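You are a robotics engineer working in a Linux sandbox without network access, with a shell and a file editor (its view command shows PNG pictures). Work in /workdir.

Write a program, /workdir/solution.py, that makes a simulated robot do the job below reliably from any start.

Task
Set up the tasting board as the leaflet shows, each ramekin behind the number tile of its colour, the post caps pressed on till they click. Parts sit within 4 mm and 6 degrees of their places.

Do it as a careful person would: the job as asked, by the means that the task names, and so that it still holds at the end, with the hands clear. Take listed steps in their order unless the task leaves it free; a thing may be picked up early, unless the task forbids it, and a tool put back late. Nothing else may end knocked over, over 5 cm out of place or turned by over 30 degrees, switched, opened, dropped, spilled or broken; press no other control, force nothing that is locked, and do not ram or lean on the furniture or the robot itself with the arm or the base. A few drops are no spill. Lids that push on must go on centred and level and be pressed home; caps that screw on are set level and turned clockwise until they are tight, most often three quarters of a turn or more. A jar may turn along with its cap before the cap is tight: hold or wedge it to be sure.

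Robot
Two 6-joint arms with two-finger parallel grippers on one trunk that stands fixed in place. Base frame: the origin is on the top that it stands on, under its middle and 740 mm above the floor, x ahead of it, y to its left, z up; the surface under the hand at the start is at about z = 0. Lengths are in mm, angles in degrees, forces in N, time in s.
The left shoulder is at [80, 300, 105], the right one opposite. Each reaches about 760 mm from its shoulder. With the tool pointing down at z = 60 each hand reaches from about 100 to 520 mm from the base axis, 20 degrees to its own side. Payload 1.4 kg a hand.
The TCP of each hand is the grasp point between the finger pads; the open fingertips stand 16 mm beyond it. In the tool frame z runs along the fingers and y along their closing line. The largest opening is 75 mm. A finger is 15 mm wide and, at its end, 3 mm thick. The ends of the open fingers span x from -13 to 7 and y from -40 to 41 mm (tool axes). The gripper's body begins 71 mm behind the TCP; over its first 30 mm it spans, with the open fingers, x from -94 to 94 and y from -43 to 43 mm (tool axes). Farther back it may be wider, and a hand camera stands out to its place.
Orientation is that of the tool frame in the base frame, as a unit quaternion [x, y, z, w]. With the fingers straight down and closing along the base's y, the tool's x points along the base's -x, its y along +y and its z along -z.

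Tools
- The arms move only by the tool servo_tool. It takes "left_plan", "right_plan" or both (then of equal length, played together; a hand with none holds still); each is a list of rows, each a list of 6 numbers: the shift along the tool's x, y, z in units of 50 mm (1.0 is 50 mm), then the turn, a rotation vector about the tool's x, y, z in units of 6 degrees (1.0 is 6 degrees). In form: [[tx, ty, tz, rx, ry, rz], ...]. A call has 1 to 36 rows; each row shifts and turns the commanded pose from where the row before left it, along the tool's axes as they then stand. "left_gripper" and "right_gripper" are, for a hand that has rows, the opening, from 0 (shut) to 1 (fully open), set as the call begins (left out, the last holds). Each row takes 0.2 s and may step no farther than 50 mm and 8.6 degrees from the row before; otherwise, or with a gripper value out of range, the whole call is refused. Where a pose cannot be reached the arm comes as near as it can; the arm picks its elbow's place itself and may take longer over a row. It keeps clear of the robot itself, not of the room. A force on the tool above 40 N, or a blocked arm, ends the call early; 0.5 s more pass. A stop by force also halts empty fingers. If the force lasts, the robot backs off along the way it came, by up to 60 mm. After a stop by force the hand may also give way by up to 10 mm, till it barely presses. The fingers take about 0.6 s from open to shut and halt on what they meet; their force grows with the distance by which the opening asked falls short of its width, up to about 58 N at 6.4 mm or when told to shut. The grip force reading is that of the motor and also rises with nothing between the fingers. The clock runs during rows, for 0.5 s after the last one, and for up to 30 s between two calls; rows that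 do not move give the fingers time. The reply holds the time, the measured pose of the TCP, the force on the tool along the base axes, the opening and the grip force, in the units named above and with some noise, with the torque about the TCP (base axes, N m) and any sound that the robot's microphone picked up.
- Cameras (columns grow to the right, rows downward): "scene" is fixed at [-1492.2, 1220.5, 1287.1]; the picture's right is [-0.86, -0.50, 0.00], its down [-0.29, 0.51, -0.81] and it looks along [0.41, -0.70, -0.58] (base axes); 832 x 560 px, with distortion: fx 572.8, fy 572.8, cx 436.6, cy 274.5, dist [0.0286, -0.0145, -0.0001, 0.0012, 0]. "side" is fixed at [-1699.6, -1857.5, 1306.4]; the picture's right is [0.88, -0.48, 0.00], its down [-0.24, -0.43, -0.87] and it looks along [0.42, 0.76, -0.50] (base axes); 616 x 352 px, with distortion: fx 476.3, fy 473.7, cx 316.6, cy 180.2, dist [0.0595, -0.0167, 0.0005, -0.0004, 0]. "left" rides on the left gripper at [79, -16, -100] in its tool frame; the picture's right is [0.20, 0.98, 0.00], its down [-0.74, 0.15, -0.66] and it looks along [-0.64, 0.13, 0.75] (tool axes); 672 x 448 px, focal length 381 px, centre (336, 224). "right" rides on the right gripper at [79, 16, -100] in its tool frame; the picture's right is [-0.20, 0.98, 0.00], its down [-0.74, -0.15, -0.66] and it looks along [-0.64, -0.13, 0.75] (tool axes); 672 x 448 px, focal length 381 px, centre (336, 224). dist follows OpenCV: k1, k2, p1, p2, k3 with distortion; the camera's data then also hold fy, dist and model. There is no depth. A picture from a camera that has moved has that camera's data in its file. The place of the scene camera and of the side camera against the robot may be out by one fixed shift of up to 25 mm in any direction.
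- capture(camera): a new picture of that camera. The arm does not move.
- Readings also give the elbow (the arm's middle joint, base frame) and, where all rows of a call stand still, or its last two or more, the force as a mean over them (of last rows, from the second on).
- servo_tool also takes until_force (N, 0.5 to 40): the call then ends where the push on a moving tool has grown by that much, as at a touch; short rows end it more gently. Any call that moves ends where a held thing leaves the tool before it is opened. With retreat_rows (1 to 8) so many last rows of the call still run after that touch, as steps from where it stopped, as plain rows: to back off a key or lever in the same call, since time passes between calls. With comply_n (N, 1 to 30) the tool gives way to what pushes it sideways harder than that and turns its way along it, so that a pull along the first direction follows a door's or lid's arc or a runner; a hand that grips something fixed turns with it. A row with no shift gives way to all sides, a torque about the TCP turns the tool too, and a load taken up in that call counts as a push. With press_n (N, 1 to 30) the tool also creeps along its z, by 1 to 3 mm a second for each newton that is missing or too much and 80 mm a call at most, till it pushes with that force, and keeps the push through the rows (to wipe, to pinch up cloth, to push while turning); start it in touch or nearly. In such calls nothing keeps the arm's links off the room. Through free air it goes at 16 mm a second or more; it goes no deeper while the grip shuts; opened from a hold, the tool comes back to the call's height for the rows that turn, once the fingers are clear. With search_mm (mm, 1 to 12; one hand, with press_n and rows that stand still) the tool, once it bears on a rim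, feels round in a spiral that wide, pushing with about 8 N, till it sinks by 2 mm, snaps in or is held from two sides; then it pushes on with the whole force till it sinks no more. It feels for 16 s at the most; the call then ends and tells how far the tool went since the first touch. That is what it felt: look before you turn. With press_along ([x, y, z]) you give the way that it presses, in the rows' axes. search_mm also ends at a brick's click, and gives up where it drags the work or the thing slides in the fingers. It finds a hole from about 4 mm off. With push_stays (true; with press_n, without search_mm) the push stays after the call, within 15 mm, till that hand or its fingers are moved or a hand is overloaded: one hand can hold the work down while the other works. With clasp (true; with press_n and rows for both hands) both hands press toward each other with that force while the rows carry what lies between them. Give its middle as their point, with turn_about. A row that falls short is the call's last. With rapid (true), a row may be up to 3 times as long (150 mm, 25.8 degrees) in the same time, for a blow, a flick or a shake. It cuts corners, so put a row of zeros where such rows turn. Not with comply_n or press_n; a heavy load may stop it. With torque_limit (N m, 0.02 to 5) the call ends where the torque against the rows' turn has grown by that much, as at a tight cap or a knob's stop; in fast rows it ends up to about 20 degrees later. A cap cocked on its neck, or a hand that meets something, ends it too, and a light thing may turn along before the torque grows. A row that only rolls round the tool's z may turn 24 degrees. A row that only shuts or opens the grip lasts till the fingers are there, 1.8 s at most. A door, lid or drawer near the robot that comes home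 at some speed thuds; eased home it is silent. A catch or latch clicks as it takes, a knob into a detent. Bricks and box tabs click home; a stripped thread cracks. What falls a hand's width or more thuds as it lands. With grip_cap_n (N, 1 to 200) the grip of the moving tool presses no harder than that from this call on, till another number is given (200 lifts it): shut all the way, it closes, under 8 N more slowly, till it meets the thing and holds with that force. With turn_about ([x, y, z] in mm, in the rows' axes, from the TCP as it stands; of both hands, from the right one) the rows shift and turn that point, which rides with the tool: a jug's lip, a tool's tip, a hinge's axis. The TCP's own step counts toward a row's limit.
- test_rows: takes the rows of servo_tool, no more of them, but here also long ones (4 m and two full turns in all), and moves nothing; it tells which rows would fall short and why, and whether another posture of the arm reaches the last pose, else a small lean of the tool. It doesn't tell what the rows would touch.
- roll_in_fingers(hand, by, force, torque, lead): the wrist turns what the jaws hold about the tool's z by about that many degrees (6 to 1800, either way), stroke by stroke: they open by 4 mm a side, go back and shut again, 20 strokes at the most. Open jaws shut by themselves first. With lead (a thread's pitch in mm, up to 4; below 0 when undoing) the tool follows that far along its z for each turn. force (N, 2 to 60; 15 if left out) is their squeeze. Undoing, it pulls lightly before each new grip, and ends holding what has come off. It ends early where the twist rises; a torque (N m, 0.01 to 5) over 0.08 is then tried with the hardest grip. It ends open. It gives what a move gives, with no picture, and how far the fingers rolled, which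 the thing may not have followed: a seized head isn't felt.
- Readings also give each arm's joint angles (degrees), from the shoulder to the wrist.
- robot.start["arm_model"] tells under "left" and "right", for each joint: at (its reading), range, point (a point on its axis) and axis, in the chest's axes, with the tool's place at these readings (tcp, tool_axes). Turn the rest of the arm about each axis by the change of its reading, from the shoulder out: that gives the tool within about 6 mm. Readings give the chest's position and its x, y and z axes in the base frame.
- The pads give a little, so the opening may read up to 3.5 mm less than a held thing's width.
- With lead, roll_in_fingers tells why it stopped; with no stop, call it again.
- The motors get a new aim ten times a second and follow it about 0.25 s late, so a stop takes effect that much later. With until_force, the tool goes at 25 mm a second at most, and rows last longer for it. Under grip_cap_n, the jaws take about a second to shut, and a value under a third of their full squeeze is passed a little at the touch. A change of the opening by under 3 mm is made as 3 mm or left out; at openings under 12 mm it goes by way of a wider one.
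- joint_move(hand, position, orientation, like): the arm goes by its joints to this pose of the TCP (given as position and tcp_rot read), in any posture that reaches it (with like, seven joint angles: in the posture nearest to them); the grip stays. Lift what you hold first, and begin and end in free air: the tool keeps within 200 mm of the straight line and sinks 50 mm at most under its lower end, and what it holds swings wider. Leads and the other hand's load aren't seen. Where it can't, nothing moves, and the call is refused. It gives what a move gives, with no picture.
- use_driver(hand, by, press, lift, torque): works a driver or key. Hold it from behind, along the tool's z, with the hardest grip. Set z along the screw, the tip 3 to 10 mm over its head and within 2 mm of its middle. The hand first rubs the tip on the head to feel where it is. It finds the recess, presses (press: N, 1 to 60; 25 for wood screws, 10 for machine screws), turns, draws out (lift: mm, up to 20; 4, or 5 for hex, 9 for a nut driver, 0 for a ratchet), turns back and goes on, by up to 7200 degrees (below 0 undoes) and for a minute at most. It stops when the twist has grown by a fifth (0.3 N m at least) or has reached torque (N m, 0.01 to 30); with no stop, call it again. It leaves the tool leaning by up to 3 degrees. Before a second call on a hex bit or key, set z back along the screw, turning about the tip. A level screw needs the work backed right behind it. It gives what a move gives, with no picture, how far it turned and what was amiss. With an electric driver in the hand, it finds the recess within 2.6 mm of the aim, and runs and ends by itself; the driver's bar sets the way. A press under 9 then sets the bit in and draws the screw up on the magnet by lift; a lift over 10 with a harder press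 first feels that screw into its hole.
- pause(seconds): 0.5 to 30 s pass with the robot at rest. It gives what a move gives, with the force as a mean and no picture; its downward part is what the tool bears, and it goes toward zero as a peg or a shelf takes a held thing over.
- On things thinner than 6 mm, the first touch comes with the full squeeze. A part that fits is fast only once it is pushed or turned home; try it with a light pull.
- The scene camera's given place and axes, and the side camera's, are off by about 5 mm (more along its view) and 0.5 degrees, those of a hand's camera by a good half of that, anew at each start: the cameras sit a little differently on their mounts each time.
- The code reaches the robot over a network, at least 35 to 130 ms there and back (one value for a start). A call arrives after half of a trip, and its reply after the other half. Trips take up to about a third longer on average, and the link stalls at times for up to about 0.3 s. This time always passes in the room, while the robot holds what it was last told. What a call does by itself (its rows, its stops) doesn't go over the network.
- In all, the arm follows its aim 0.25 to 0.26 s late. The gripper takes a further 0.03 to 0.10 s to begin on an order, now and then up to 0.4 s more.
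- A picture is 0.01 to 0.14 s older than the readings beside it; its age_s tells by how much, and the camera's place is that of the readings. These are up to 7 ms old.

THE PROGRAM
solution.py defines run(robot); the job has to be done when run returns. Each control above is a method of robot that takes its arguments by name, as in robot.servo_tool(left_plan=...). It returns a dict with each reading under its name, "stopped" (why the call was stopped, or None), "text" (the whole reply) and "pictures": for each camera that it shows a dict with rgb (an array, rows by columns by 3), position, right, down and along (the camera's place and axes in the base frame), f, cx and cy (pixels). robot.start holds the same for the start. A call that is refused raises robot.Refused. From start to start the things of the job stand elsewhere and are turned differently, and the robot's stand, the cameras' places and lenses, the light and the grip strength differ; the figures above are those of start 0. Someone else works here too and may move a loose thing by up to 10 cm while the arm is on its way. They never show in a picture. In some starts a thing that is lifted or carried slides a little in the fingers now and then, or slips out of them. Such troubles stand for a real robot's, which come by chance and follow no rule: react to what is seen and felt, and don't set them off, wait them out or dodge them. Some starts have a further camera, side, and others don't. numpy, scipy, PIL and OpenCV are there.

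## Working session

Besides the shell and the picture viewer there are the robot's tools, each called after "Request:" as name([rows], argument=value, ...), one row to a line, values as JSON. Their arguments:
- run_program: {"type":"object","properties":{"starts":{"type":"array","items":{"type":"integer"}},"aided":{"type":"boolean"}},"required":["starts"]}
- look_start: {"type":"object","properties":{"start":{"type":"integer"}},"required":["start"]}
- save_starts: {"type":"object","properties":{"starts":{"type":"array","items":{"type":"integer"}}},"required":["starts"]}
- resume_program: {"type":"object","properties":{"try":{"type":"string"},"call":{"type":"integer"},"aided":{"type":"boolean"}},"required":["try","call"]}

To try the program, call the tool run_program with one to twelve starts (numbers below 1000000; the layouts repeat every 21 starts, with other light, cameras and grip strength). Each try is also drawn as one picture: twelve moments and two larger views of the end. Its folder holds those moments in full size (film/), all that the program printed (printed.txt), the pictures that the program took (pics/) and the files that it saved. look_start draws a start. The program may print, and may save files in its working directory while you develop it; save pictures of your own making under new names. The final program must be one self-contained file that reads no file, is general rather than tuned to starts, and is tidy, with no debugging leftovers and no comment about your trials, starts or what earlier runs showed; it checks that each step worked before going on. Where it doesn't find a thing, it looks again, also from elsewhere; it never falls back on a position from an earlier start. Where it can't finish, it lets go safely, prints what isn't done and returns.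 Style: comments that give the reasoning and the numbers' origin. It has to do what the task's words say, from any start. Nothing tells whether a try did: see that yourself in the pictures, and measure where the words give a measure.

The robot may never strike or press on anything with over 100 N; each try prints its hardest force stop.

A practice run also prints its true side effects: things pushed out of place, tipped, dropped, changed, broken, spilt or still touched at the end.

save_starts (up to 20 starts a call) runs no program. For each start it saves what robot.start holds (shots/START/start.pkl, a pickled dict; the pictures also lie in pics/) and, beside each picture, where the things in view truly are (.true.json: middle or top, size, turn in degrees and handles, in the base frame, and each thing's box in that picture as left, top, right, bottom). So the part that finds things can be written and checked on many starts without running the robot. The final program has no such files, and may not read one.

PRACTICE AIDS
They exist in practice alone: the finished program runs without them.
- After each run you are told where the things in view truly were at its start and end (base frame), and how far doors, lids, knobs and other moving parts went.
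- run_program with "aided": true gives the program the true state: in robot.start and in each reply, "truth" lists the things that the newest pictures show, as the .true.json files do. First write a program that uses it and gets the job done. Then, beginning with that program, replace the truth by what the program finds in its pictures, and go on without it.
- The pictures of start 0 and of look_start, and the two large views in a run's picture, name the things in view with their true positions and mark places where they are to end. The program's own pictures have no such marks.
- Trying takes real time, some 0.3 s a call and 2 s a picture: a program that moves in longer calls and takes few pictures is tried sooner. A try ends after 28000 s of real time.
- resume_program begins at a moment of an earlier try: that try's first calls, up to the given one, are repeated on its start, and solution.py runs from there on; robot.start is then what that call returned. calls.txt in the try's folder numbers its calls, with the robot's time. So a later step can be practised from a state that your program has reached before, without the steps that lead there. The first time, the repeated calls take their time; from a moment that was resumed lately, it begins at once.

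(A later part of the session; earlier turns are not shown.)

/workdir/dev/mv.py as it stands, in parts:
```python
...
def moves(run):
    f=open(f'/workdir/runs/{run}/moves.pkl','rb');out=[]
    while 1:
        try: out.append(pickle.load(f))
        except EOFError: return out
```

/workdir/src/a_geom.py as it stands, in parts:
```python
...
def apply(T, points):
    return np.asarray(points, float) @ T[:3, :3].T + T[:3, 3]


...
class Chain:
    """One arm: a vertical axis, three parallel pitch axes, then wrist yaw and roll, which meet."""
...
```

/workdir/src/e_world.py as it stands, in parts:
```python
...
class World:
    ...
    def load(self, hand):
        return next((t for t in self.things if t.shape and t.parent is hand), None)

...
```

```bash
cd /workdir; cat dev/harness.py dev/fake.py dev/par.sh dev/brief.sh dev/ed.py dev/mv.py dev/truth.py dev/t26.py; ls runs data view start0 start0/pics; cat solution.py
```

```text
import sys,os,time,pickle,json,traceback
sys.path[:0]=['/workdir/dev','/workdir/src']
import h_job
from h_job import *
np.set_printoptions(precision=2,suppress=True,linewidth=200)
F=None;DEPTH=[0];R=None
def log(*a):
    F.write('%3d %s'%(R.n,'  '*DEPTH[0])+' '.join(str(x) for x in a)+'\n');F.flush()
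class Proxy:
    def __init__(s,robot): s.r=robot;s.start=robot.start;s.Refused=robot.Refused;s.n=0;s.last=robot.start;s.wait=0;s.pics=0
    def __getattr__(s,n):
        def call(**k):
            t=time.time();r=getattr(s.r,n)(**k);s.wait+=time.time()-t;s.n+=1;s.last={**s.last,**r};s.pics+=n=='capture'
            if n!='capture':
                ex=[l for l in r['text'].split('\n') if l and not (l.startswith(('t:','left_','right_','chest')) or 'joints allow' in l)]
                if ex or r['stopped']: log('TEXT',r['stopped'],ex)
            return r
        return call
def name(a):
    if isinstance(a,Hand): return a.name
    if isinstance(a,Thing): return a.kind+('' if a.colour is None else str(a.colour))
    if isinstance(a,Place): return 'at%s'%a.T[:3,3].round()
    if isinstance(a,Grip): return 'grip(w%d p%d)'%(a.width,np.arccos(min(1,-a.tool[2,2]))/DEG)
    if isinstance(a,(int,float,str)): return str(round(a,2) if isinstance(a,float) else a)
    return ''
def e6(e): return '[%.2f %.2f %.2f | %.2f %.2f %.2f]'%(*e[:3],*(e[3:]/DEG))
def overlay(J,view,res,path):
    k=2;im=cv2.resize((np.clip(view.rgb/255.,0,1)**.75*255).astype(np.uint8)[:,:,::-1],None,fx=k,fy=k,interpolation=cv2.INTER_CUBIC)
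    for t,m in res.items():
        if hasattr(m,'marks'):
            for u,h in zip((m.marks[0]+.5)*k-.5,m.marks[1]):
                cv2.circle(im,tuple(int(a) for a in np.round(u*8)),8,((0,255,0) if m.good else (255,255,0)) if h else (0,0,255),-1,cv2.LINE_AA,3)
    cv2.imwrite(path,im[::-1,::-1],[cv2.IMWRITE_JPEG_QUALITY,85])
TN={'board':'tasting board','rail':'spoon rail','ramekin':'tasting ramekin','cap':'post cap','tile':'number tile','post':'rail post','spoon':'tasting spoon'}
def truths():
    t=R.last.get('truth') or []
    return t.get('things',[]) if isinstance(t,dict) else t
class Dev(Job):
    focus=None
    def play(s,hand,action,*a,**k):
        q0=hand.arm.q.copy();aim0=hand.arm.aim.copy();l0=hand.arm.learnt.copy();sent=[];send=hand.arm.send
        def spy(aims,**m): sent.append(np.array(aims));return send(aims,**m)
        hand.arm.send=spy
        try: super().play(hand,action,*a,**k)
        finally:
            A=hand.arm;x='';del A.send
            with open('moves.pkl','ab') as f: pickle.dump(dict(n=R.n,hand=hand.name,action=action,a=a,k=k,q0=q0,aim0=aim0,learnt=l0,sent=sent,q=A.q,stopped=A.stopped,load=getattr(s.world.load(hand),'kind',None),reply={u:v for u,v in R.last.items() if u.startswith(hand.name) or u=='t'}),f)
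            if action=='follow': x='n%d dq%s err%s'%(len(a[0]),(a[0][-1]-q0)/DEG,(A.q-a[0][-1])/DEG)
            if action=='grip': x='%s -> %.1f'%(a,A.width)
            if action=='push': x='%s dq%s'%(a[1],(A.q-q0)/DEG)
            if CFG.get('moves',1): log(hand.name[0],action,x,'F',np.round(R.last.get(hand.name+'_ft_force',[0])).astype(int),s.state())
    def state(s):
        if not s.focus: return ''
        part,place=s.focus
        return 'E'+e6(s.error(part,place))
    def look(s,hand):
        res=super().look(hand);view=s.views[-1]
        sg=''
        if s.focus: sg='sig%s'%np.sqrt(s.blur(*s.focus)[0].diagonal())
        log('LOOK',hand.name[0],' '.join('%s:%d/%d%s%s'%(name(t).replace(' stand','S'),m.found,m.sought,'' if m.good else '!','(s%d)'%m.surprise if getattr(m,'surprise',0)>10 else '') for t,m in res.items() if m.sought>8),s.state(),sg)
        if CFG.get('ov',1): overlay(s,view,res,'ov/%03d.jpg'%R.n)
        T=truths()
        if T and s.focus:
            part=s.focus[0];B=[t for t in T if t['name']==TN['board']];c=apply(s.world.where(part),part.shape.centre)
            P=sorted([t for t in T if t['name']==TN[part.kind]],key=lambda t:np.linalg.norm(t['centre']-c))
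            if B: s.B=B[0]
            if P and hasattr(s,'B'):
                TB=flat(*s.B['centre'][:2],0,s.B['yaw']*DEG)
                log('  truth in board',apply(inv(TB),P[0]['centre']),'yaw',P[0]['yaw']-s.B['yaw'],'est',apply(inv(s.board.T),c))
        return res
    def put(s,hand,part,grip,place):
        s.focus=(part,place)
        try: return super().put(hand,part,grip,place)
        finally: s.focus=None
    def plan(s,kind):
        if not any(s.world.load(h) for h in s.hands) and CFG.get('ck',1):
            for v in s.views: v.cache.clear()
            s.robot=None
            for h in s.hands: h.arm.robot=None
            pickle.dump(s,open('ck/%03d.pkl'%R.n,'wb'));s.link()
        log('==== PLAN',kind,'t=%.0f real=%.0f wait=%.0f pics=%d'%(R.last['t'],time.time()-T0,R.wait,R.pics))
        return super().plan(kind)
    def link(s):
        s.robot=R
        for h in s.hands: h.arm.robot=R
def wrap(n):
    f=getattr(Dev,n)
    def g(s,*a,**k):
        log(n,*[x for x in map(name,a) if x]);DEPTH[0]+=1
        try: r=f(s,*a,**k)
        except Trouble as e:
            if not hasattr(e,'told'): e.told=1;log('TROUBLE',e)
            raise
        finally: DEPTH[0]-=1
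        if n in('enter','locate','press'): log(n,'->',r if n!='locate' else (round(r[1],2),r[0][:2,3]))
        return r
    setattr(Dev,n,g)
for n in('take','put','enter','watch','let_go','travel','make_room','regain','find','locate','press','seek','rescue','finish'):
    if hasattr(Dev,n): wrap(n)
def main(robot,**cfg):
    global F,R,CFG,T0
    CFG=cfg;T0=time.time();R=Proxy(robot);F=open('log.txt','w')
    for d in('ov','ck'): os.makedirs(d,exist_ok=True)
    try:
        if cfg.get('resume'):
            J=pickle.load(open(cfg['resume'],'rb'));J.link();R.n=int(os.path.basename(cfg['resume'])[:-4])
            for t in J.world.things: t.shape=SHAPES.get(t.kind)
        else: J=Dev(R)
        if cfg.get('script'): cfg['script'](J)
        else: J.work()
    except Exception: log(traceback.format_exc());print(traceback.format_exc()[-400:])
    log('END t=%.0f real=%.0f wait=%.0f pics=%d'%(R.last['t'],time.time()-T0,R.wait,R.pics))
"""kinematic dry run of the whole job: no pictures, perfect arm"""
from t26 import *
import harness
from harness import name
class M: good=True;share=1;sought=100;found=100
class Fake(Job):
    def play(s,hand,action,*a,**k):
        s.calls+=1
        if action=='follow':
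            hand.arm.q=np.array(a[0][-1]);s.world.moved(hand,hand.arm.q)
        if action=='grip': hand.width=a[0] if a[0] else s.w
        hand.arm.text='heard: snap'
    def look(s,hand): s.looks+=1;return {t:M for t in s.world.things if t.shape}
    def take(s,hand,part,grip):
        s.w=grip.width;s.out+=' %s%s%d'%(hand.name[0].upper(),part.kind[:2],np.arccos(min(1,-grip.tool[2,2]))/DEG);return super().take(hand,part,grip)
    def watch(s,*a):
        s.val=0;r=super().watch(*a);s.out+='(%s)'%('--' if r is None else '%.1f'%s.val);return r
    def peer(s,target,worth,*a):
        def w(c,v):
            x=worth(c,v);s.val=max(getattr(s,'val',0),x);return x
        return super().peer(target,w,*a)
    def __setattr__(s,k,v):
        if k=='trouble' and v: s.out+=' !!'+str(v)
        object.__setattr__(s,k,v)
if __name__=='__main__':
  for n in map(int,sys.argv[1:]):
    t0=time.time();J=loadjob(n);J.__class__=Fake;J.out=str(n);J.calls=J.looks=0
    if hasattr(J,'begin'): J.begin()
    try:
        for kind in J.steps:
            if not J.step(kind): J.out+=' FAILED'
    except Exception as e: J.out+=' EXC '+repr(e);import traceback;traceback.print_exc() if not isinstance(e,RuntimeError) else 0
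    print(J.out,'calls',J.calls,J.looks,'%.0fs'%(time.time()-t0),flush=True)
#!/bin/bash
export OMP_NUM_THREADS=1
(python3 $1 0 2 4 6 8 10 12 14 16 18 20 > /tmp/a.txt 2>&1 & python3 $1 1 3 5 7 9 11 13 15 17 19 > /tmp/b.txt 2>&1; wait); cat /tmp/a.txt /tmp/b.txt
#!/bin/bash
# brief.sh run from to : compact log
awk -v a=$2 -v b=$3 '$1>=a && $1<=b' /workdir/runs/$1/log.txt | grep -v "travel \|let_go\| ease " | sed -E 's/ dq\[[^]]*\]//; s/ err\[[^]]*\]//; s/(LOOK . [^ ]+ [^ ]+ [^ ]+) .* (E\[)/\1 \2/; s/ +/ /g; s/truth in board/T/' | cut -c1-${4:-150}
def sub(f,a,b):
    f='/workdir/'+f;s=open(f).read(); assert s.count(a)==1,(f,s.count(a),a); open(f,'w').write(s.replace(a,b))
def between(f,a,b,new):
    """replace from the start of a up to (not including) b"""
    f='/workdir/'+f;s=open(f).read(); assert s.count(a)==1,(f,s.count(a),a); i=s.index(a); j=s.index(b,i+1) if b else len(s); open(f,'w').write(s[:i]+new+s[j:])
import pickle,sys
sys.path[:0]=['/workdir/dev','/workdir/src']
from b_arm import *
np.set_printoptions(precision=2,suppress=True,linewidth=200)
def moves(run):
    f=open(f'/workdir/runs/{run}/moves.pkl','rb');out=[]
    while 1:
        try: out.append(pickle.load(f))
        except EOFError: return out
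import json,glob,pickle
def truth(s):
    out=[]
    for f in sorted(glob.glob(f'/workdir/shots/{s}/pics/*.true.json')):
        for t in json.load(open(f))['things']:
            if not any(o['name']==t['name'] and o['centre']==t['centre'] for o in out): out.append(t)
    return out
if __name__=='__main__':
    for s in range(21):
        st=pickle.load(open(f'/workdir/shots/{s}/start.pkl','rb'))
        print('==',s,[k for k in ('scene','side','left','right') if k in st['pictures']], st['left_position'],st['right_position'], st['pictures']['scene']['position'], st['pictures']['scene']['rgb'].shape, st['pictures']['left']['rgb'].shape, st['pictures']['left']['f'])
        T=truth(s)
        for n in sorted(set(t['name'] for t in T)):
            L=[t for t in T if t['name']==n]
            print('  ',n,L[0]['size'],L[0]['foot_top_z'],' '.join('(%d,%d,%d|%d)'%(*t['centre'],t['yaw']) for t in L))
from off import *
from h_job import *
def loadjob(s):
    J=Job.__new__(Job);J.world,J.views,J.board=pickle.load(open(f'/workdir/data/w{s}.pkl','rb'));J.hands=list(J.world.hands.values());J.steps=J.places()
    for kind in('ramekin','tile'): J.tell_colours(J.world.all(kind),J.views)
    return J
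if __name__=='__main__':
  for s in map(int,sys.argv[1:]):
    t0=time.time();J=loadjob(s);W=J.world;out=str(s)
    for kind in J.steps:
        out+=' |'+kind[:3]
        for _ in range(10):
            try: c=J.plan(kind)
            except Trouble as e: out+=' FAIL';break
            if not c: break
            hand,part,grip,place=c
            out+=' %s%d%s'%(hand.name[0],round(np.sign(-grip.tool[2,0])*np.arccos(min(1,-grip.tool[2,2]))/DEG),'*'*(place not in J.steps[kind]))
            if kind=='spoon' and place in J.steps[kind]: out+='%s>%d'%('f' if grip.width<10 else '',J.steps[kind].index(place))
            if kind=='rail': out+='x%d'%grip.tool[0,3]
            part.parent,part.T=place.parent,place.T
    print(out,'%.0fs'%(time.time()-t0),flush=True)
data:
meas.pkl
w0.pkl
w1.pkl
w10.pkl
w11.pkl
w12.pkl
w13.pkl
w14.pkl
w15.pkl
w16.pkl
w17.pkl
w18.pkl
w19.pkl
w2.pkl
w20.pkl
w3.pkl
w4.pkl
w5.pkl
w6.pkl
w7.pkl
w8.pkl
w9.pkl

runs:
003_start0
004_start0
005_start0
006_start0
007_start0
007_start1
007_start10
007_start2
007_start3
007_start4
007_start5
007_start6
007_start7
007_start8
007_start9
008_start11
008_start12
008_start13
008_start14
008_start15
008_start16
008_start17
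008_start18
008_start19
008_start20
009_start7
010_start7
011_start7
012_start7
013_start7
014_start3
014_start7

start0:
pics

start0/pics:
000_left.json
000_left.png
000_right.json
000_right.png
000_scene.json
000_scene.png
000_side.json
000_side.png

view:
a.png
b.png
import sys,time; sys.path[:0]=['/workdir/dev','/workdir/src']
from b_arm import *
np.set_printoptions(precision=2,suppress=True,linewidth=200)
def run(robot):
    t0=time.time()
    A=Arm(robot,'left');rng=np.random.default_rng(0);C=A.chain
    A.follow([C.ik(pose([390,292,150],pointing(0,8*DEG))),C.ik(pose([340,200,150],pointing(-10*DEG,15*DEG)))])
    q0=A.q.copy();W=np.array([0,0,0,1,1,1.]);ALL=np.ones(6);S=np.array([0,1,0,1,1,1.])
    def approach(m,back,n,hold=2):
        def f(q):
            b=q-m*back*DEG
            return [b+A.lead(q,-m)]*2+list(np.linspace(b+A.lead(q,m),q+A.lead(q,m),n+1)[1:])+[q+A.lead(q,m)]*hold+[q+A.lead(q,0)]
        return f
    def degauss(m,hi,lo,n,rep):
        def f(q):
            return [q+m*(A.lead(q,1)-A.lead(q,0)+a*DEG)*(-1)**i+A.lead(q,0) for i,a in enumerate(np.linspace(hi,lo,n)) for _ in range(rep)]+[q+A.lead(q,0)]
        return f
    for nm,m,f in (('w.8/2',W,approach(W,.8,2)),('w.8/6',W,approach(W,.8,6)),('w2/1',W,approach(W,2,1)),('w.8/1',W,approach(W,.8,1)),('w2/4',W,approach(W,2,4)),('wdeg',W,degauss(W,.9,-.4,10,2)),('wdeg1',W,degauss(W,2,-.4,14,1)),
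                   ('all1/1',ALL,approach(ALL,1,1)),('all1/3',ALL,approach(ALL,1,3)),('alldeg',ALL,degauss(ALL,.9,-.3,10,2))):
        E=[];Q=[]
        for k in range(11):
            q=q0+m*rng.uniform(-.3,.3,6)*DEG
            A.send(np.array(f(q)));E.append(offset(C.fk(q),C.fk(A.q))/[1,1,1,DEG,DEG,DEG]);Q.append((A.q-q)/DEG)
        print(nm,np.std(E[1:],0),np.std(Q[1:],0))
    print(time.time()-t0,time.ctime())
```

```bash
cd /workdir; ls runs/012_start7 runs/012_start7/film runs/011_start7 runs/010_start7 shots | head -120; cat dev/off.py
```

```text
runs/010_start7:
calls.txt
ck
film.png
log.txt
ov
printed.txt
solution.py

runs/011_start7:
calls.txt
ck
film.png
log.txt
moves.pkl
ov
printed.txt
solution.py

runs/012_start7:
calls.txt
ck
film
film.png
log.txt
moves.pkl
ov
pics
printed.txt
solution.py

runs/012_start7/film:
00_0s.png
01_27s.png
02_86s.png
03_113s.png
04_144s.png
05_184s.png
06_245s.png
07_307s.png
08_380s.png
09_475s.png
10_620s.png
11_762s.png

shots:
0
1
10
11
12
13
14
15
16
17
18
19
2
20
3
4
5
6
7
8
9
from shapefit import *
from e_world import *
from truth import truth
import time,pickle
from types import SimpleNamespace as R
def world(st):
    r=R();r.start=st;A={h:Arm(r,h) for h in HANDS};return World(A,st)
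def replay(s):
    """yields (world, view) while replaying a log"""
    log=load(s if isinstance(s,str) else f'/workdir/data/s{s}');st=log[0][2];W=world(st)
    for h in HANDS: yield W,W.register(View(st['pictures'][h],h))
    for n,k,r in log:
        if n=='servo_tool':
            for h,H in W.hands.items(): H.arm.read(r);H.width=H.arm.width;W.moved(H,H.arm.q)
        if n=='capture': yield W,W.register(View(r['pictures'][k['camera']],k['camera']))
def tr(s,name): return [t for t in truth(s) if t['name']==name]
```

View /workdir/start0/pics/000_left.png

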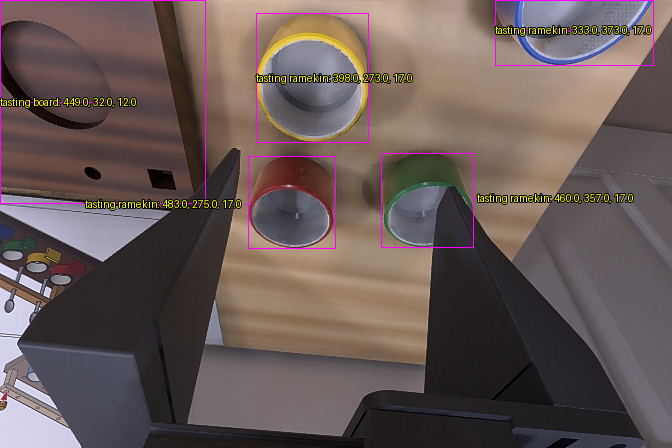

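```bash
cd /workdir; dev/brief.sh 012_start7 213 400 170 | head -190
```

```text
213 ==== PLAN rail t=437 real=0 wait=0 pics=0
213 take left rail grip(w24 p18)
214 l follow n5 F [-1 3 -2] 
215 l grip (39,) -> 38.8 F [-1 3 -2] 
216 LOOK l rail:94/101 tile3:72/94(s11) board:81/85 post:55/73 ramekin3:51/66 tileS:50/57 postS:49/50 tile0:32/35 spoonS:27/29 spoon:28/28 spoon:4/10! 
217 l follow n1 F [0 0 0] 
218 l follow n2 F [ 1 2 -1] 
219 LOOK l rail:87/100(s13) board:79/85 tile3:58/75 ramekin3:53/68 tileS:46/53 post:26/45 tile0:31/34 postS:19/19 spoonS:18/21 spoon:20/20 
220 l follow n1 F [0 1 0] 
221 l follow n1 F [ 0 3 -1] 
222 l grip (0, 60) -> 23.1 F [-1 4 0] 
223 l follow n1 F [-1 -1 -5] 
224 put left rail grip(w24 p18) at[ 0. 52. 73.]
224 make_room right
225 r follow n3 F [-1 0 -1] E[27.88 -276.38 -61.86 | -0.09 0.92 7.14]
226 TEXT stopped in row 6 (left hand): the held thing left the tool; the commanded pose is now the measured one ['stopped in row 6 (left hand): the held thing left the to
226 l follow n5 F [0 0 0] E[33.87 -246.13 -6.34 | 1.29 -0.54 7.34]
226 TROUBLE the left arm stopped: stopped in row 6 (left hand): the held thing left the tool; the commanded pose is now the measured one
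226 seek rail
226 find rail
227 l follow n5 F [-1 4 -1] 
228 LOOK l tile0:66/92 tile3:69/81 tile1:65/76 board:57/66 tileS:51/57 postS:40/44 spoonS:25/29 ramekin3:20/21 
228 locate rail
228 locate -> (np.float64(0.95), array([103.4 , -47.38]))
228 ==== PLAN rail t=469 real=43 wait=41 pics=3
228 take left rail grip(w24 p17)
229 l follow n5 F [ 0 0 -2] 
230 l grip (39,) -> 39.1 F [-1 -1 0] 
231 LOOK l rail:80/102 tile3:74/92 board:84/87 post:67/75 ramekin3:53/65 tileS:48/59 postS:50/53 spoonS:28/30 tile0:21/27 
232 l follow n1 F [0 0 0] 
233 l follow n2 F [-1 2 -2] 
234 LOOK l rail:77/100 tile3:69/86 board:74/75 ramekin3:53/63 tileS:46/54 post:32/35 postS:26/26 tile0:19/25 spoonS:16/19 spoon:16/16 
235 l follow n1 F [2 1 0] 
236 l follow n1 F [ 0 -1 0] 
237 l follow n1 F [ 0 -1 0] 
238 l grip (0, 60) -> 23.1 F [ 0 -1 0] 
239 l follow n1 F [-1 0 -5] 
240 put left rail grip(w24 p17) at[ 0. 52. 73.]
241 l follow n5 F [ 4 -3 0] E[-3.11 0.26 32.79 | -0.53 0.89 0.42]
242 LOOK l ramekin2:84/99 tile1:72/88(s15) ramekin3:73/85(s12) E[-4.34 1.54 32.92 | -0.24 0.88 0.36] sig[0.33 0.43 0.59]
242 T [ -4.88 53.86 112. ] yaw 180.0 est [ -4.25 53.56 111.92]
243 l follow n1 F [ 2 -2 0] E[0.65 -2.40 25.12 | -0.27 0.44 -0.30]
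244 l follow n1 F [ 2 -2 0] E[0.01 -1.86 25.10 | -0.14 0.27 -0.21]
245 l follow n1 F [-2 2 -3] E[-0.97 -2.09 25.11 | -0.51 0.41 0.06]
246 LOOK l ramekin2:79/99 tile1:73/88 ramekin3:65/75 E[0.26 -2.56 25.43 | -0.27 0.31 -0.06] sig[0.28 0.36 0.49]
246 T [ 0.25 50.04 104. ] yaw 179.0 est [ 0.29 49.47 104.43]
246 watch left rail at[ 0. 52. 73.] 23
247 r follow n5 F [-2 0 0] E[0.26 -2.56 25.43 | -0.27 0.31 -0.06]
248 LOOK r board:121/144 tile2:71/84 post:69/80 E[0.61 -2.59 25.06 | -0.43 0.28 -0.07] sig[0.22 0.21 0.21]
248 T [ 0.25 50.04 104. ] yaw 179.0 est [ 0.64 49.45 104.06]
249 l follow n1 F [ 2 -3 1] E[-0.12 0.30 26.89 | 0.14 0.10 -0.01]
249 enter left rail at[ 0. 52. 73.] 23
250 l follow n1 F [-4 4 -5] E[0.25 -0.20 26.69 | 0.02 0.06 -0.15]
251 l follow n1 F [-2 2 -3] E[0.45 0.06 26.89 | 0.03 0.05 -0.09]
252 l follow n1 F [-1 0 -2] E[-0.25 -0.93 26.81 | -0.11 0.18 -0.10]
253 l follow n1 F [-2 2 0] E[-0.59 -1.46 16.65 | -1.13 1.10 0.09]
253 enter -> True
254 l follow n2 F [ 9 -9 4] E[-0.96 -0.22 1.80 | -0.15 -0.08 -0.18]
255 l push 4 F [-2 1 4] E[-0.96 -1.79 -1.45 | -0.37 -0.18 -0.26]
256 LOOK l ramekin2:71/94 ramekin1:56/69 board:58/65 E[-0.44 -0.92 0.20 | -0.12 -0.36 -0.25] sig[0.39 0.39 0.53]
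256 T [-0.82 52. 80. ] yaw 179.0 est [-0.48 51.1 79.2 ]
258 l grip (39,) -> 39.1 F [ 2 -2 0] E[-0.44 -0.92 0.20 | -0.12 -0.36 -0.25]
259 l follow n2 F [ 6 -5 3] E[-0.44 -0.92 0.20 | -0.12 -0.36 -0.25]
260 LOOK l ramekin2:71/103 rail:83/92 tile1:82/87 E[-0.98 -0.71 0.86 | 0.19 -0.15 -0.15] sig[0.35 0.43 0.73]
260 T [-0.82 52. 80. ] yaw 179.0 est [-1. 51.27 79.86]
260 ==== PLAN rail t=532 real=143 wait=138 pics=10
260 ==== PLAN cap t=532 real=143 wait=138 pics=10
260 take left cap grip(w20 p9)
261 l follow n5 F [ 2 -1 1] 
262 l grip (35.6,) -> 36.1 F [1 0 0] 
263 LOOK l cap:76/80 board:28/42 
264 l follow n2 F [ 0 -1 -1] 
265 LOOK l cap:71/80 board:20/22 
266 l follow n1 F [2 0 1] 
267 l follow n1 F [0 1 0] 
268 l follow n1 F [-2 -1 -1] 
269 l grip (0, 60) -> 19.9 F [-3 0 0] 
270 l follow n1 F [ 1 -1 -5] 
271 put left cap grip(w20 p9) at[-156. 52. 85.]
272 l follow n3 F [-1 0 -1] E[-0.82 0.71 21.02 | -0.27 0.39 -0.00]
273 LOOK l board:104/141 ramekin0:76/103(s10) rail:86/97 E[-0.41 2.31 21.46 | -0.03 -0.12 -0.00] sig[0.16 0.45 0.42]
274 l follow n1 F [ 0 1 -1] E[0.38 0.07 15.21 | 0.21 0.05 0.00]
275 LOOK l board:109/143 ramekin0:77/100 rail:78/92 E[0.07 0.70 15.26 | 0.32 -0.27 0.00] sig[0.14 0.36 0.33]
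275 watch left cap at[-156. 52. 85.] 11
276 r follow n1 F [-1 -2 -1] E[0.07 0.70 15.26 | 0.32 -0.27 0.00]
277 LOOK r board:109/113 rail:82/100 ramekin1:56/69(s15) E[0.13 0.70 15.18 | 0.32 0.53 -0.00] sig[0.14 0.21 0.16]
277 enter left cap at[-156. 52. 85.] 11
278 l follow n1 F [-5 3 -4] E[-0.25 -0.60 14.45 | -0.00 0.59 -0.00]
279 l follow n1 F [-3 1 -3] E[-0.26 -0.45 14.57 | -0.00 0.58 -0.00]
280 l follow n1 F [-1 1 -1] E[0.26 -0.58 14.66 | 0.00 0.59 0.00]
281 l follow n1 F [-5 4 -1] E[-0.10 -0.86 2.29 | -1.77 1.47 -0.00]
281 enter -> True
282 l follow n1 F [ 6 -5 4] E[-0.30 0.59 3.35 | 0.40 -0.14 0.00]
283 l push 4 F [-4 2 4] E[-0.15 -0.40 0.92 | 0.08 -0.15 -0.00]
283 press left cap at[-156. 52. 85.]
284 l push 8 F [-1 1 10] E[0.46 -0.93 0.35 | -0.12 -0.26 0.00]
285 TEXT None ['heard: snap']
285 l push 14 F [-4 3 14] E[0.48 -1.90 -1.91 | -0.63 -0.06 -0.00]
286 l push 20 F [-4 1 22] E[0.93 -2.55 -3.27 | -0.82 -0.04 -0.00]
287 l push 26 F [-3 2 25] E[-0.07 -4.62 -9.02 | -1.82 0.41 0.00]
288 l push 30 F [-5 3 30] E[0.38 -4.63 -10.38 | -2.00 0.41 -0.00]
288 press -> None
289 LOOK l board:72/157!(s27) rail:12/103! ramekin0:33/95!(s25) E[-0.13 0.72 -6.78 | -0.95 -0.28 0.00] sig[0.21 0.83 0.74]
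291 l grip (35.6,) -> 35.8 F [-2 1 1] E[-0.13 0.72 -6.78 | -0.95 -0.28 0.00]
292 l follow n2 F [-3 2 -3] E[-0.13 0.72 -6.78 | -0.95 -0.28 0.00]
293 LOOK l board:107/136(s17) rail:95/110(s14) ramekin0:76/101 E[0.53 0.75 -7.10 | -1.08 -0.28 0.00] sig[0.82 1.06 0.99]
293 ==== PLAN cap t=594 real=249 wait=243 pics=17
293 take left cap grip(w20 p9)
294 l follow n1 F [ 0 -1 0] 
295 LOOK l board:97/133 rail:98/110 ramekin0:74/103 tile0:83/88 tileS:75/79 tile3:77/78 tile2:86/89(s11) tile1:64/66 ramekin1:41/53 cap:13/41! post:18/18 
295 regain cap
295 find board
295 locate board
295 locate -> (np.float64(0.79), array([332.8 , -21.44]))
295 TROUBLE the cap wasn't where it had been
295 ==== PLAN cap t=596 real=253 wait=246 pics=18
295 take left cap grip(w20 p9)
296 l follow n1 F [ 0 0 -1] 
297 LOOK l board:88/125 rail:93/110 ramekin0:76/103 tile0:83/87 tile3:77/79 tile2:71/73 tileS:69/73 tile1:64/66 ramekin1:43/55 cap:15/45! post:17/17 
297 regain cap
297 find board
297 locate board
297 locate -> (np.float64(0.77), array([332.75, -21.3 ]))
297 TROUBLE the cap wasn't where it had been
297 ==== PLAN cap t=599 real=258 wait=250 pics=19
297 take left cap grip(w20 p9)
298 l follow n1 F [1 0 1] 
299 LOOK l board:98/128 rail:95/111 ramekin0:76/102 tile0:83/87 tile2:80/81 tileS:75/78 tile3:78/78 tile1:62/65 ramekin1:41/54 cap:17/44! post:18/18 
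299 regain cap
299 find board
299 locate board
299 locate -> (np.float64(0.78), array([332.72, -21.52]))
299 TROUBLE the cap wasn't where it had been
299 ==== PLAN cap t=601 real=262 wait=253 pics=20
299 take left cap grip(w20 p9)
300 l follow n1 F [ 2 -1 1] 
301 LOOK l board:94/134 rail:93/108(s12) ramekin0:74/103 tile2:83/88 tile0:84/89 tileS:76/81 tile3:74/77 tile1:63/66 ramekin1:39/50 cap:12/31! post:19/19 
301 regain cap
301 find board
301 locate board
301 locate -> (np.float64(0.8), array([332.54, -21.7 ]))
301 TROUBLE the cap wasn't where it had been
301 ==== PLAN cap t=604 real=266 wait=256 pics=21
301 take left cap grip(w20 p9)
302 l follow n1 F [ 0 0 -2] 
303 LOOK l board:102/136 rail:92/108 ramekin0:75/101 tile2:85/87 tile0:84/88 tileS:77/82 tile3:77/78 tile1:65/66 ramekin1:41/51 cap:11/44! post:18/18 
303 regain cap
303 find board
303 locate board
303 locate -> (np.float64(0.77), array([332.82, -21.38]))
303 TROUBLE the cap wasn't where it had been
303 ==== PLAN cap t=607 real=270 wait=259 pics=22
303 take left cap grip(w20 p9)
304 l follow n1 F [ 2 -1 1] 
305 LOOK l board:94/127 rail:97/111 ramekin0:79/104 tile0:84/87 tileS:69/73 tile3:75/77 tile2:72/74 tile1:64/66 ramekin1:40/53 cap:12/44! post:17/17 
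305 regain cap
305 find board
305 locate board
305 locate -> (np.float64(0.79), array([332.56, -21.52]))
305 TROUBLE the cap wasn't where it had been
305 ==== PLAN cap t=609 real=273 wait=262 pics=23
305 take left cap grip(w20 p9)
306 l follow n1 F [-1 1 0] 
307 LOOK l board:96/126 rail:99/111 ramekin0:77/101 tile0:83/88 tile2:81/82 tileS:74/80 tile3:76/78 tile1:62/65 ramekin1:43/54 cap:11/30! post:18/18 
307 regain cap
307 find board
307 locate board
307 locate -> (np.float64(0.79), array([332.52, -21.74]))
307 TROUBLE the cap wasn't where it had been
307 ==== PLAN cap t=612 real=277 wait=265 pics=24
307 take left cap grip(w20 p9)
308 l follow n1 F [ 2 -2 0] 
309 LOOK l board:99/134 rail:94/105 ramekin0:78/103 tile0:84/89 tile2:83/86 tileS:76/82 tile3:77/78 tile1:64/66 ramekin1:39/49 cap:15/35! post:18/18 ramekin3:14/18 
309 regain cap
309 find board
309 locate board
309 locate -> (np.float64(0.78), array([332.52, -21.62]))
309 TROUBLE the cap wasn't where it had been
309 ==== PLAN cap t=615 real=281 wait=267 pics=25
309 take left cap grip(w20 p9)
310 l follow n1 F [ 0 0 -1] 
311 LOOK l board:94/130 rail:94/110 ramekin0:76/104 tile0:84/87 tile2:79/81 tileS:77/80 tile3:76/78 tile1:63/66 ramekin1:41/52 cap:12/31! post:18/18 
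311 regain cap
311 find board
311 locate board
311 locate -> (np.float64(0.76), array([332.53, -21.46]))
311 TROUBLE the cap wasn't where it had been
311 ==== PLAN cap t=617 real=284 wait=270 pics=26
311 take left cap grip(w20 p9)
312 l follow n1 F [ 3 -2 2] 
```

View /workdir/runs/012_start7/film.png

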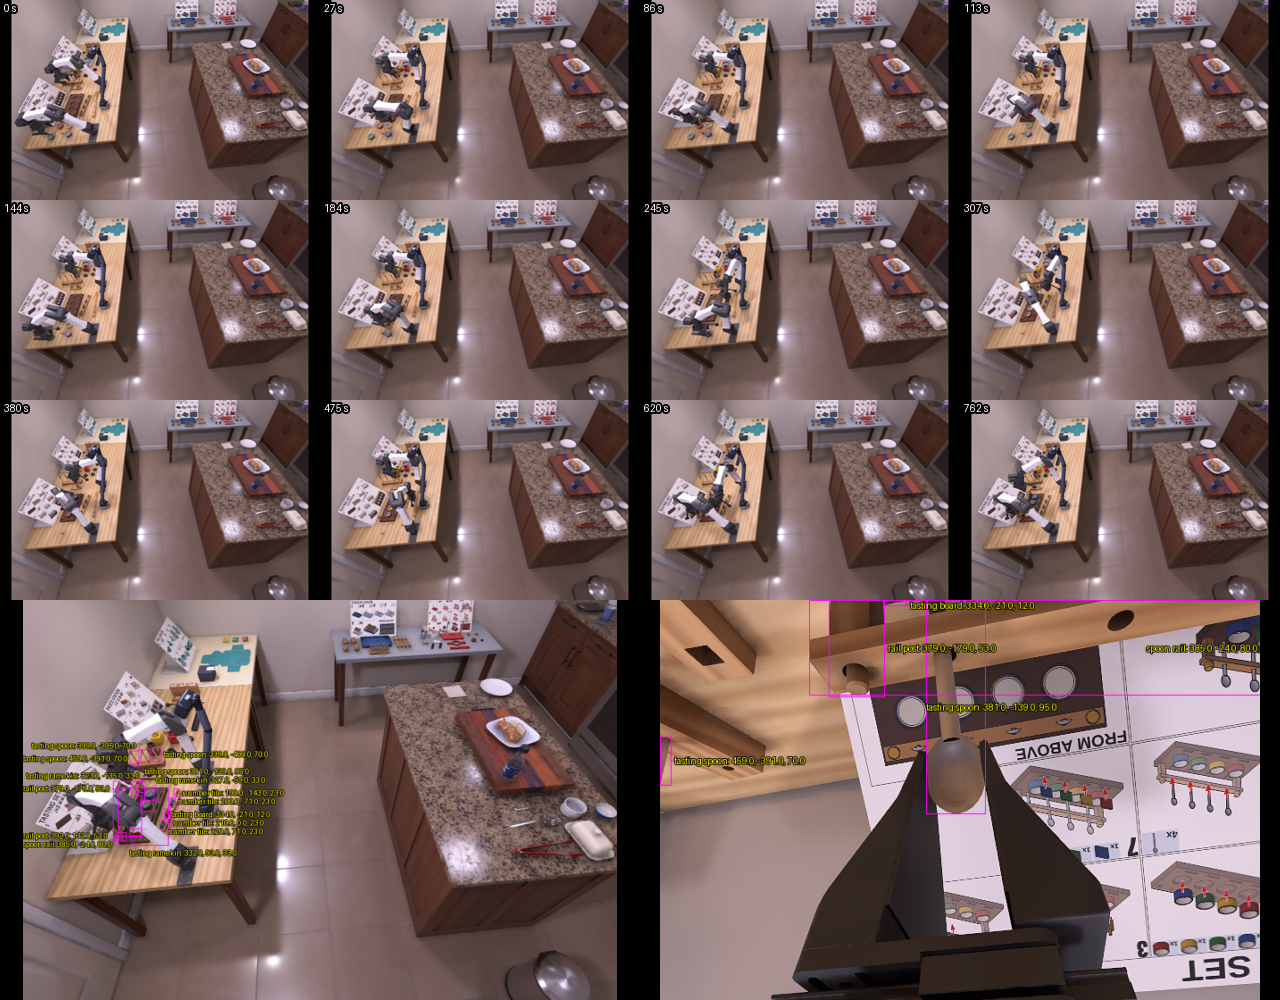

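```bash
cd /workdir; dev/brief.sh 012_start7 316 372 150 | head -100; cat runs/012_start7/printed.txt | head -30; tail -5 runs/012_start7/calls.txt | cut -c1-300
```

```text
316 r follow n5 F [ 3 -1 1] 
317 r grip (39,) -> 39.1 F [ 3 -2 1] 
318 LOOK r spoon:61/61(s11) spoon:22/22(s21) 
319 r follow n1 F [4 0 2] 
320 r follow n1 F [ 3 -2 1] 
321 r follow n3 F [ 1 -1 0] 
322 LOOK r spoon:48/62 spoon:54/54(s10) spoonS:5/9! 
323 r follow n1 F [0 1 0] 
324 r grip (0, 60) -> 22.0 F [1 0 0] 
325 r follow n3 F [-11 3 -6] 
326 put right spoon grip(w24 p30) at[114. 52. 12.]
327 r follow n5 F [3 2 3] E[-3.26 -1.28 85.19 | 0.26 -0.05 0.59]
328 LOOK r spoonS:60/64 spoon:30/38 postS:11/12 E[-2.26 -1.51 85.01 | 0.51 -0.29 -0.75] sig[1.58 0.52 0.5 ]
328 T [110.36 48.88 163. ] yaw -1.0 est [111.41 49.91 162.49]
329 r follow n1 F [0 2 0] E[-2.45 -0.32 77.98 | 0.34 -0.09 -0.03]
330 r follow n1 F [ 1 0 -1] E[-1.63 -0.32 77.61 | 0.10 0.20 0.17]
331 LOOK r spoonS:60/63 spoon:19/26 postS:9/15! E[-1.53 -0.47 77.40 | 0.15 0.27 -0.04] sig[1.38 0.5 0.48]
331 T [112.29 50.95 156. ] yaw 0.0 est [112.78 51.37 154.88]
331 watch right spoon at[114. 52. 12.] 73
331 enter right spoon at[114. 52. 12.] 73
332 r follow n1 F [1 1 1] E[1.02 1.38 79.40 | 0.80 -0.03 -0.10]
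333 r follow n1 F [ 1 0 -1] E[-1.94 -2.03 78.52 | 0.24 0.49 -0.31]
334 r follow n1 F [1 1 1] E[0.51 -0.21 78.53 | 0.51 -0.11 -0.12]
335 r follow n1 F [-3 -2 0] E[1.40 -0.26 65.95 | -1.27 -1.19 -0.30]
335 enter -> True
336 r follow n4 F [4 2 3] E[0.96 -0.04 15.32 | -0.32 -0.31 0.03]
337 LOOK r rail:98/102 spoonS:65/66 postS:47/51 E[-0.74 0.75 15.59 | 0.08 -0.17 0.28] sig[1.16 0.26 0.27]
337 T [114.25 52.02 93. ] yaw 0.0 est [113.06 52.65 93.07]
337 watch right spoon at[114. 52. 12.] 12
337 enter right spoon at[114. 52. 12.] 12
338 r follow n1 F [4 3 2] E[-1.11 0.23 15.50 | 0.14 -0.24 0.20]
339 r follow n1 F [0 1 1] E[-0.22 -0.64 14.81 | 0.01 -0.40 0.15]
340 r follow n1 F [2 2 1] E[-1.02 0.22 15.06 | 0.06 -0.20 -0.03]
341 r follow n1 F [-3 -1 4] E[-0.41 -0.36 11.02 | -0.45 -0.68 -0.02]
341 enter -> False
342 LOOK r rail:97/99 spoonS:65/66 postS:46/53 E[-1.41 -1.32 11.94 | -0.35 -0.52 -0.10] sig[1.4 0.29 0.3 ]
342 T [113.29 50.98 89. ] yaw 0.0 est [112. 51.08 89.41]
343 r follow n1 F [ 0 2 -5] E[-0.04 -1.96 14.56 | -0.63 -0.56 -0.29]
345 r follow n1 F [2 1 2] E[-0.50 1.04 16.08 | 0.08 0.12 -0.02]
346 LOOK r rail:101/104 spoonS:64/65 postS:44/51 E[-0.37 0.86 15.74 | 0.19 0.14 0.04] sig[1.2 0.26 0.27]
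346 T [115.25 52.05 93. ] yaw 0.0 est [113.79 52.64 93.22]
346 watch right spoon at[114. 52. 12.] 12
346 enter right spoon at[114. 52. 12.] 12
347 r follow n1 F [-3 -2 5] E[0.89 -0.62 10.81 | -0.59 -0.20 -0.10]
347 enter -> False
348 LOOK r rail:99/102 spoonS:64/65 postS:46/55 E[0.57 -1.71 12.08 | -0.63 -0.14 -0.09] sig[1.37 0.29 0.29]
348 T [116.29 51.09 89. ] yaw 0.0 est [114.41 51.01 89.55]
349 r follow n1 F [ 0 2 -5] E[0.42 -1.54 15.78 | -0.59 0.13 -0.23]
351 LOOK r rail:95/100(s12) spoonS:64/64 postS:44/55 E[0.47 -1.96 14.61 | -0.71 0.01 -0.22] sig[1.16 0.26 0.26]
351 T [116.32 50.09 92. ] yaw 0.0 est [114.48 50.86 92.08]
351 watch right spoon at[114. 52. 12.] 12
351 enter right spoon at[114. 52. 12.] 12
352 r follow n1 F [1 1 0] E[-0.54 -0.31 14.80 | -0.27 0.15 -0.17]
353 r follow n1 F [2 1 2] E[-1.51 1.94 15.43 | 0.09 0.19 0.17]
354 r follow n1 F [2 1 1] E[-0.75 1.30 15.21 | -0.02 0.23 -0.16]
355 r follow n1 F [-4 -2 2] E[-0.36 0.45 11.47 | -0.59 -0.14 -0.15]
355 enter -> False
356 LOOK r rail:99/102 spoonS:65/66 postS:46/55 E[0.45 -1.03 12.23 | -0.62 -0.11 -0.56] sig[1.35 0.29 0.29]
356 T [116.25 52.09 89. ] yaw 0.0 est [114.33 51.68 89.7 ]
357 r follow n1 F [-1 -3 -4] E[-0.17 -2.52 15.29 | -0.57 -0.44 -0.46]
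359 LOOK r rail:99/100 spoonS:65/66 postS:44/54 E[0.55 -2.10 15.15 | -0.54 -0.35 -0.54] sig[1.14 0.26 0.26]
359 T [116.29 51.09 92. ] yaw 0.0 est [114.15 50.52 92.62]
359 watch right spoon at[114. 52. 12.] 12
359 enter right spoon at[114. 52. 12.] 12
360 r follow n1 F [3 1 0] E[-0.22 -1.16 15.72 | -0.39 -0.37 -0.17]
361 r follow n1 F [ 0 0 -1] E[-0.00 0.67 16.05 | -0.17 -0.33 -0.28]
362 r follow n1 F [1 2 1] E[-0.12 0.40 15.88 | -0.15 -0.38 0.18]
363 r follow n1 F [-2 -2 3] E[0.34 0.20 11.51 | -0.77 -0.82 0.18]
363 enter -> False
364 LOOK r rail:100/105 spoonS:66/66 postS:44/51 E[0.08 -0.70 12.16 | -0.91 -0.69 0.24] sig[1.37 0.28 0.28]
364 T [115.22 53.05 89. ] yaw 0.0 est [113.29 52.33 89.63]
365 r follow n1 F [ 2 0 -5] E[0.54 -1.79 15.37 | -0.92 -0.72 0.35]
367 r follow n1 F [1 1 0] E[0.66 0.40 15.99 | -0.01 -0.05 0.06]
368 LOOK r rail:100/102 spoonS:63/65 postS:41/49 E[0.09 0.76 16.05 | 0.38 0.04 0.19] sig[1.15 0.25 0.26]
368 T [116.25 52.09 93. ] yaw 0.0 est [114.14 52.32 93.53]
368 watch right spoon at[114. 52. 12.] 12
368 enter right spoon at[114. 52. 12.] 12
369 r follow n1 F [1 1 0] E[-1.47 1.31 16.37 | 0.43 0.24 -0.30]
370 r follow n1 F [2 2 1] E[-0.76 1.17 16.23 | 0.43 0.12 -0.23]
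371 r follow n1 F [2 1 1] E[-0.50 0.59 15.90 | 0.30 -0.00 0.17]
372 r follow n1 F [-2 -1 4] E[0.27 0.42 11.87 | -0.20 -0.44 0.07]
372 enter -> False
'](J)
                          ~~~~~~~~~~~~~^^^
  File "solution.py", line 4, in script
    for kind in ('rail','cap','spoon','tile'): J.step(kind)
                                               ~~~~~~^^^^^^
  File "/workdir/src/h_job.py", line 290, in step
    self.recover()
    ~~~~~~~~~~~~^^
  File "/workdir/src/h_job.py", line 309, in recover
    raise RuntimeError("held")
RuntimeError: held

399 755.6 s servo_tool
400 758.5 s servo_tool
401 758.8 s capture
402 761.0 s servo_tool
403 762.1 s servo_tool
```

```bash
cd /workdir; grep -h "would meet" runs/*/log.txt runs/*/printed.txt | cut -c1-400; grep -l "would meet" runs/*/log.txt; cat > dev/t31.py <<'E'
from mv import *
import glob
st=pickle.load(open('/workdir/shots/7/start.pkl','rb'))
C={h:Chain(st,h) for h in HANDS}
print(C['right'].limits.T/DEG,C['right'].base,C['right'].shoulder,C['right'].lengths,C['right'].tip)
for run in('011_start7','012_start7','013_start7'):
    ns=[int(l.split()[0]) for l in open(f'/workdir/runs/{run}/log.txt') if 'would meet' in l]
    M=moves(run);last={}
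    for m in M:
        if m['n'] in ns:
            print(run,m['n'],m['hand'],{h:(q/DEG,C[h].fk(q)[:3,3]) for h,q in last.items()})
            for k,q in enumerate(m['sent'][0]): print(k+1,q/DEG,C[m['hand']].fk(q)[:3,3].round(),apply(C[m['hand']].fk(q),[79,16,-100]).round())
        last[m['hand']]=m['q']
E
cd dev; python3 t31.py | head -60
```

```text
144     TEXT None ["right hand out of reach, approached as far as the arm can: row 15 (row 15: the arm would meet the robot's body; short by 4.0 mm and 0.0 degrees)"]
runs/010_start7/log.txt
[[-120.    -88.     25.76  -88.      2.   -118.  ]
 [ 173.    118.    175.     88.    178.    118.  ]] [  60.  -299.9    0. ] [ 20.    0.  105.1] [264.04 252.31  74.01] [ 44.05  -0.01 166.33]Traceback (most recent call last):
  File "/workdir/dev/t31.py", line 7, in <module>
    ns=[int(l.split()[0]) for l in open(f'/workdir/runs/{run}/log.txt') if 'would meet' in l]
                                   ~~~~^^^^^^^^^^^^^^^^^^^^^^^^^^^^^^^^
FileNotFoundError: [Errno 2] No such file or directory: '/workdir/runs/013_start7/log.txt'
```

```bash
cd /workdir; awk '$1>=136 && $1<=150' runs/010_start7/log.txt | cut -c1-220; python3 - <<'E'
import pickle
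st=pickle.load(open('/workdir/shots/7/start.pkl','rb'))
print(st.keys());print(st['text'][:1500] if 'text' in st else '')
E
```

```text
136     l follow n1 dq[ 0.    0.    0.    0.41 -0.04 -0.01] err[-0.    0.11 -0.19 -0.13 -0.12 -0.06] F [ 2 -4  0] E[1.48 0.39 9.94 | 0.38 -0.25 -0.00]
137     l follow n1 dq[0.  1.2 0.  0.  0.  0. ] err[-0.07 -0.7   0.27 -0.18  0.18  0.04] F [-3  5  1] E[0.42 -0.44 4.95 | 0.27 0.32 -0.00]
137   enter -> False
138   LOOK l board:101/101 ramekin2:54/83 post:71/80 spoonS:55/64 leaflet:49/59 postS:50/58 ramekin3:70/83 spoon:8/10! E[-0.13 1.05 6.17 | 0.24 0.26 0.00] sig[0.16 0.25 0.17]
138     truth in board [114.28  -6.02  39.  ] yaw -57.0 est [113.48  -5.17  39.22]
139   l follow n1 dq[ 0.02  0.09 -1.58  1.51  0.04  0.03] err[ 0.2  -0.11  0.7   0.09  0.43  0.04] F [-8 12 -4] E[-3.49 0.33 9.49 | -0.15 0.92 0.00]
140   l ease  F [ 2 -5  0] E[-3.17 0.44 10.89 | -0.06 0.88 0.00]
141   l follow n1 dq[-0.16 -0.38  0.52 -1.14 -0.01 -0.  ] err[ 0.05 -0.31  0.12 -0.44 -0.   -0.05] F [ 2 -1 -1] E[1.98 0.12 14.28 | 0.02 -0.64 0.00]
142   l follow n1 dq[-0.01  0.36 -0.2   0.59 -0.    0.06] err[ 0.   -0.34  0.26 -0.26 -0.01  0.04] F [-4  5 -4] E[0.76 0.11 13.66 | 0.04 -0.36 0.00]
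143   LOOK l board:106/106 post:81/85 ramekin2:60/74 spoonS:60/66 leaflet:49/60 postS:36/43 spoon:6/14! ramekin3:86/112 spoon:8/9! E[0.29 0.02 13.03 | -0.05 -0.18 0.00] sig[0.11 0.18 0.13]
143     truth in board [115.28  -5.98  46.  ] yaw -57.0 est [114.19  -5.85  46.08]
143   watch left ramekin3 at[114.  -6.  16.] 8
144     TEXT None ["right hand out of reach, approached as far as the arm can: row 15 (row 15: the arm would meet the robot's body; short by 4.0 mm and 0.0 degrees)"]
144     r follow n5 dq[ 58.17 -20.45  45.86 -29.39  36.52  47.93] err[-0.02  0.18 -1.06  2.05 -0.18 -0.06] F [ 2 -3  4] E[0.29 0.02 13.03 | -0.05 -0.18 0.00]
145     LOOK r board:124/138 tile1:74/96 spoonS:83/93 post:66/84(s11) postS:58/69 tileS:62/68 ramekin2:40/68 spoon:59/61 spoon:59/60 spoon:46/59 post:27/32 spoon:31/34 leaflet:8/28! ramekin1:2/10! ramekin3:39/58 E[0.42 0
145       truth in board [115.28  -5.98  46.  ] yaw -57.0 est [114.29  -5.82  45.98]
145   enter left ramekin3 at[114.  -6.  16.] 8
146     l follow n1 dq[ 0.03  1.7  -0.31  0.27  0.12  0.11] err[ 0.21 -0.24 -0.16  0.29  0.35  0.29] F [-7 10 -2] E[-1.98 0.09 2.73 | -0.34 1.14 0.00]
146   enter -> True
147   l follow n1 dq[-0.31 -1.22  3.25 -3.32 -0.56 -0.44] err[-0.12 -0.48 -0.7   1.09 -0.27  0.03] F [  9 -11   3] E[-1.10 -0.41 5.38 | 0.27 -0.09 0.00]
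148   LOOK l board:90/97 ramekin2:70/85 post:64/73 spoonS:56/62 leaflet:51/60 postS:47/56 ramekin3:71/82 E[-1.86 -0.04 4.34 | -0.00 0.57 0.00] sig[0.16 0.25 0.17]
148     truth in board [113.32  -7.05  37.  ] yaw -57.0 est [112.55  -6.85  37.39]
148   let_go left ramekin3 grip(w52 p18)
149     l ease  F [ 3 -4 -1] E[-1.86 -0.04 4.34 | -0.00 0.57 0.00]
150     l grip (67.7,) -> 67.8 F [-2  5 -3] E[-1.86 -0.04 4.34 | -0.00 0.57 0.00]
dict_keys(['stopped', 'text', 't', 'left_position', 'left_tcp_rot', 'left_ft_force', 'left_ft_torque', 'left_gripper_width', 'left_finger_force', 'left_joint angles', 'left_elbow', 'right_position', 'right_tcp_rot', 'right_ft_force', 'right_ft_torque', 'right_gripper_width', 'right_finger_force', 'right_joint angles', 'right_elbow', 'chest position', 'chest axes', 'pictures', 'arm_model'])
t: 0.0
left_position: [398.9, 291.5, 108.0]
left_tcp_rot: [-0.003, 1.0, -0.011, -0.001]
left_ft_force: [0.2, 0.3, 0.3]
left_ft_torque: [-0.02, 0.01, 0.0]
left_gripper_width: 75.0
left_finger_force: 0.0
left_joint angles: [0.7, 24.8, 0.0, 78.1, 77.1, 88.8, 1.1]
left_elbow: [191.0, 297.9, 345.1]
right_position: [399.6, -292.5, 122.1]
right_tcp_rot: [0.002, 1.0, 0.009, -0.003]
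right_ft_force: [-1.2, 0.4, -0.7]
right_ft_torque: [0.01, -0.04, -0.04]
right_gripper_width: 75.0
right_finger_force: 0.0
right_joint angles: [0.7, 25.5, 0.0, 74.0, 80.9, 89.0, 0.9]
right_elbow: [194.0, -298.0, 343.1]
chest position: [0.0, 0.1, 105.1]
chest axes: [[1.0, 0.0, 0.0], [0.0, 1.0, 0.0], [0.0, 0.0, 1.0]]
```

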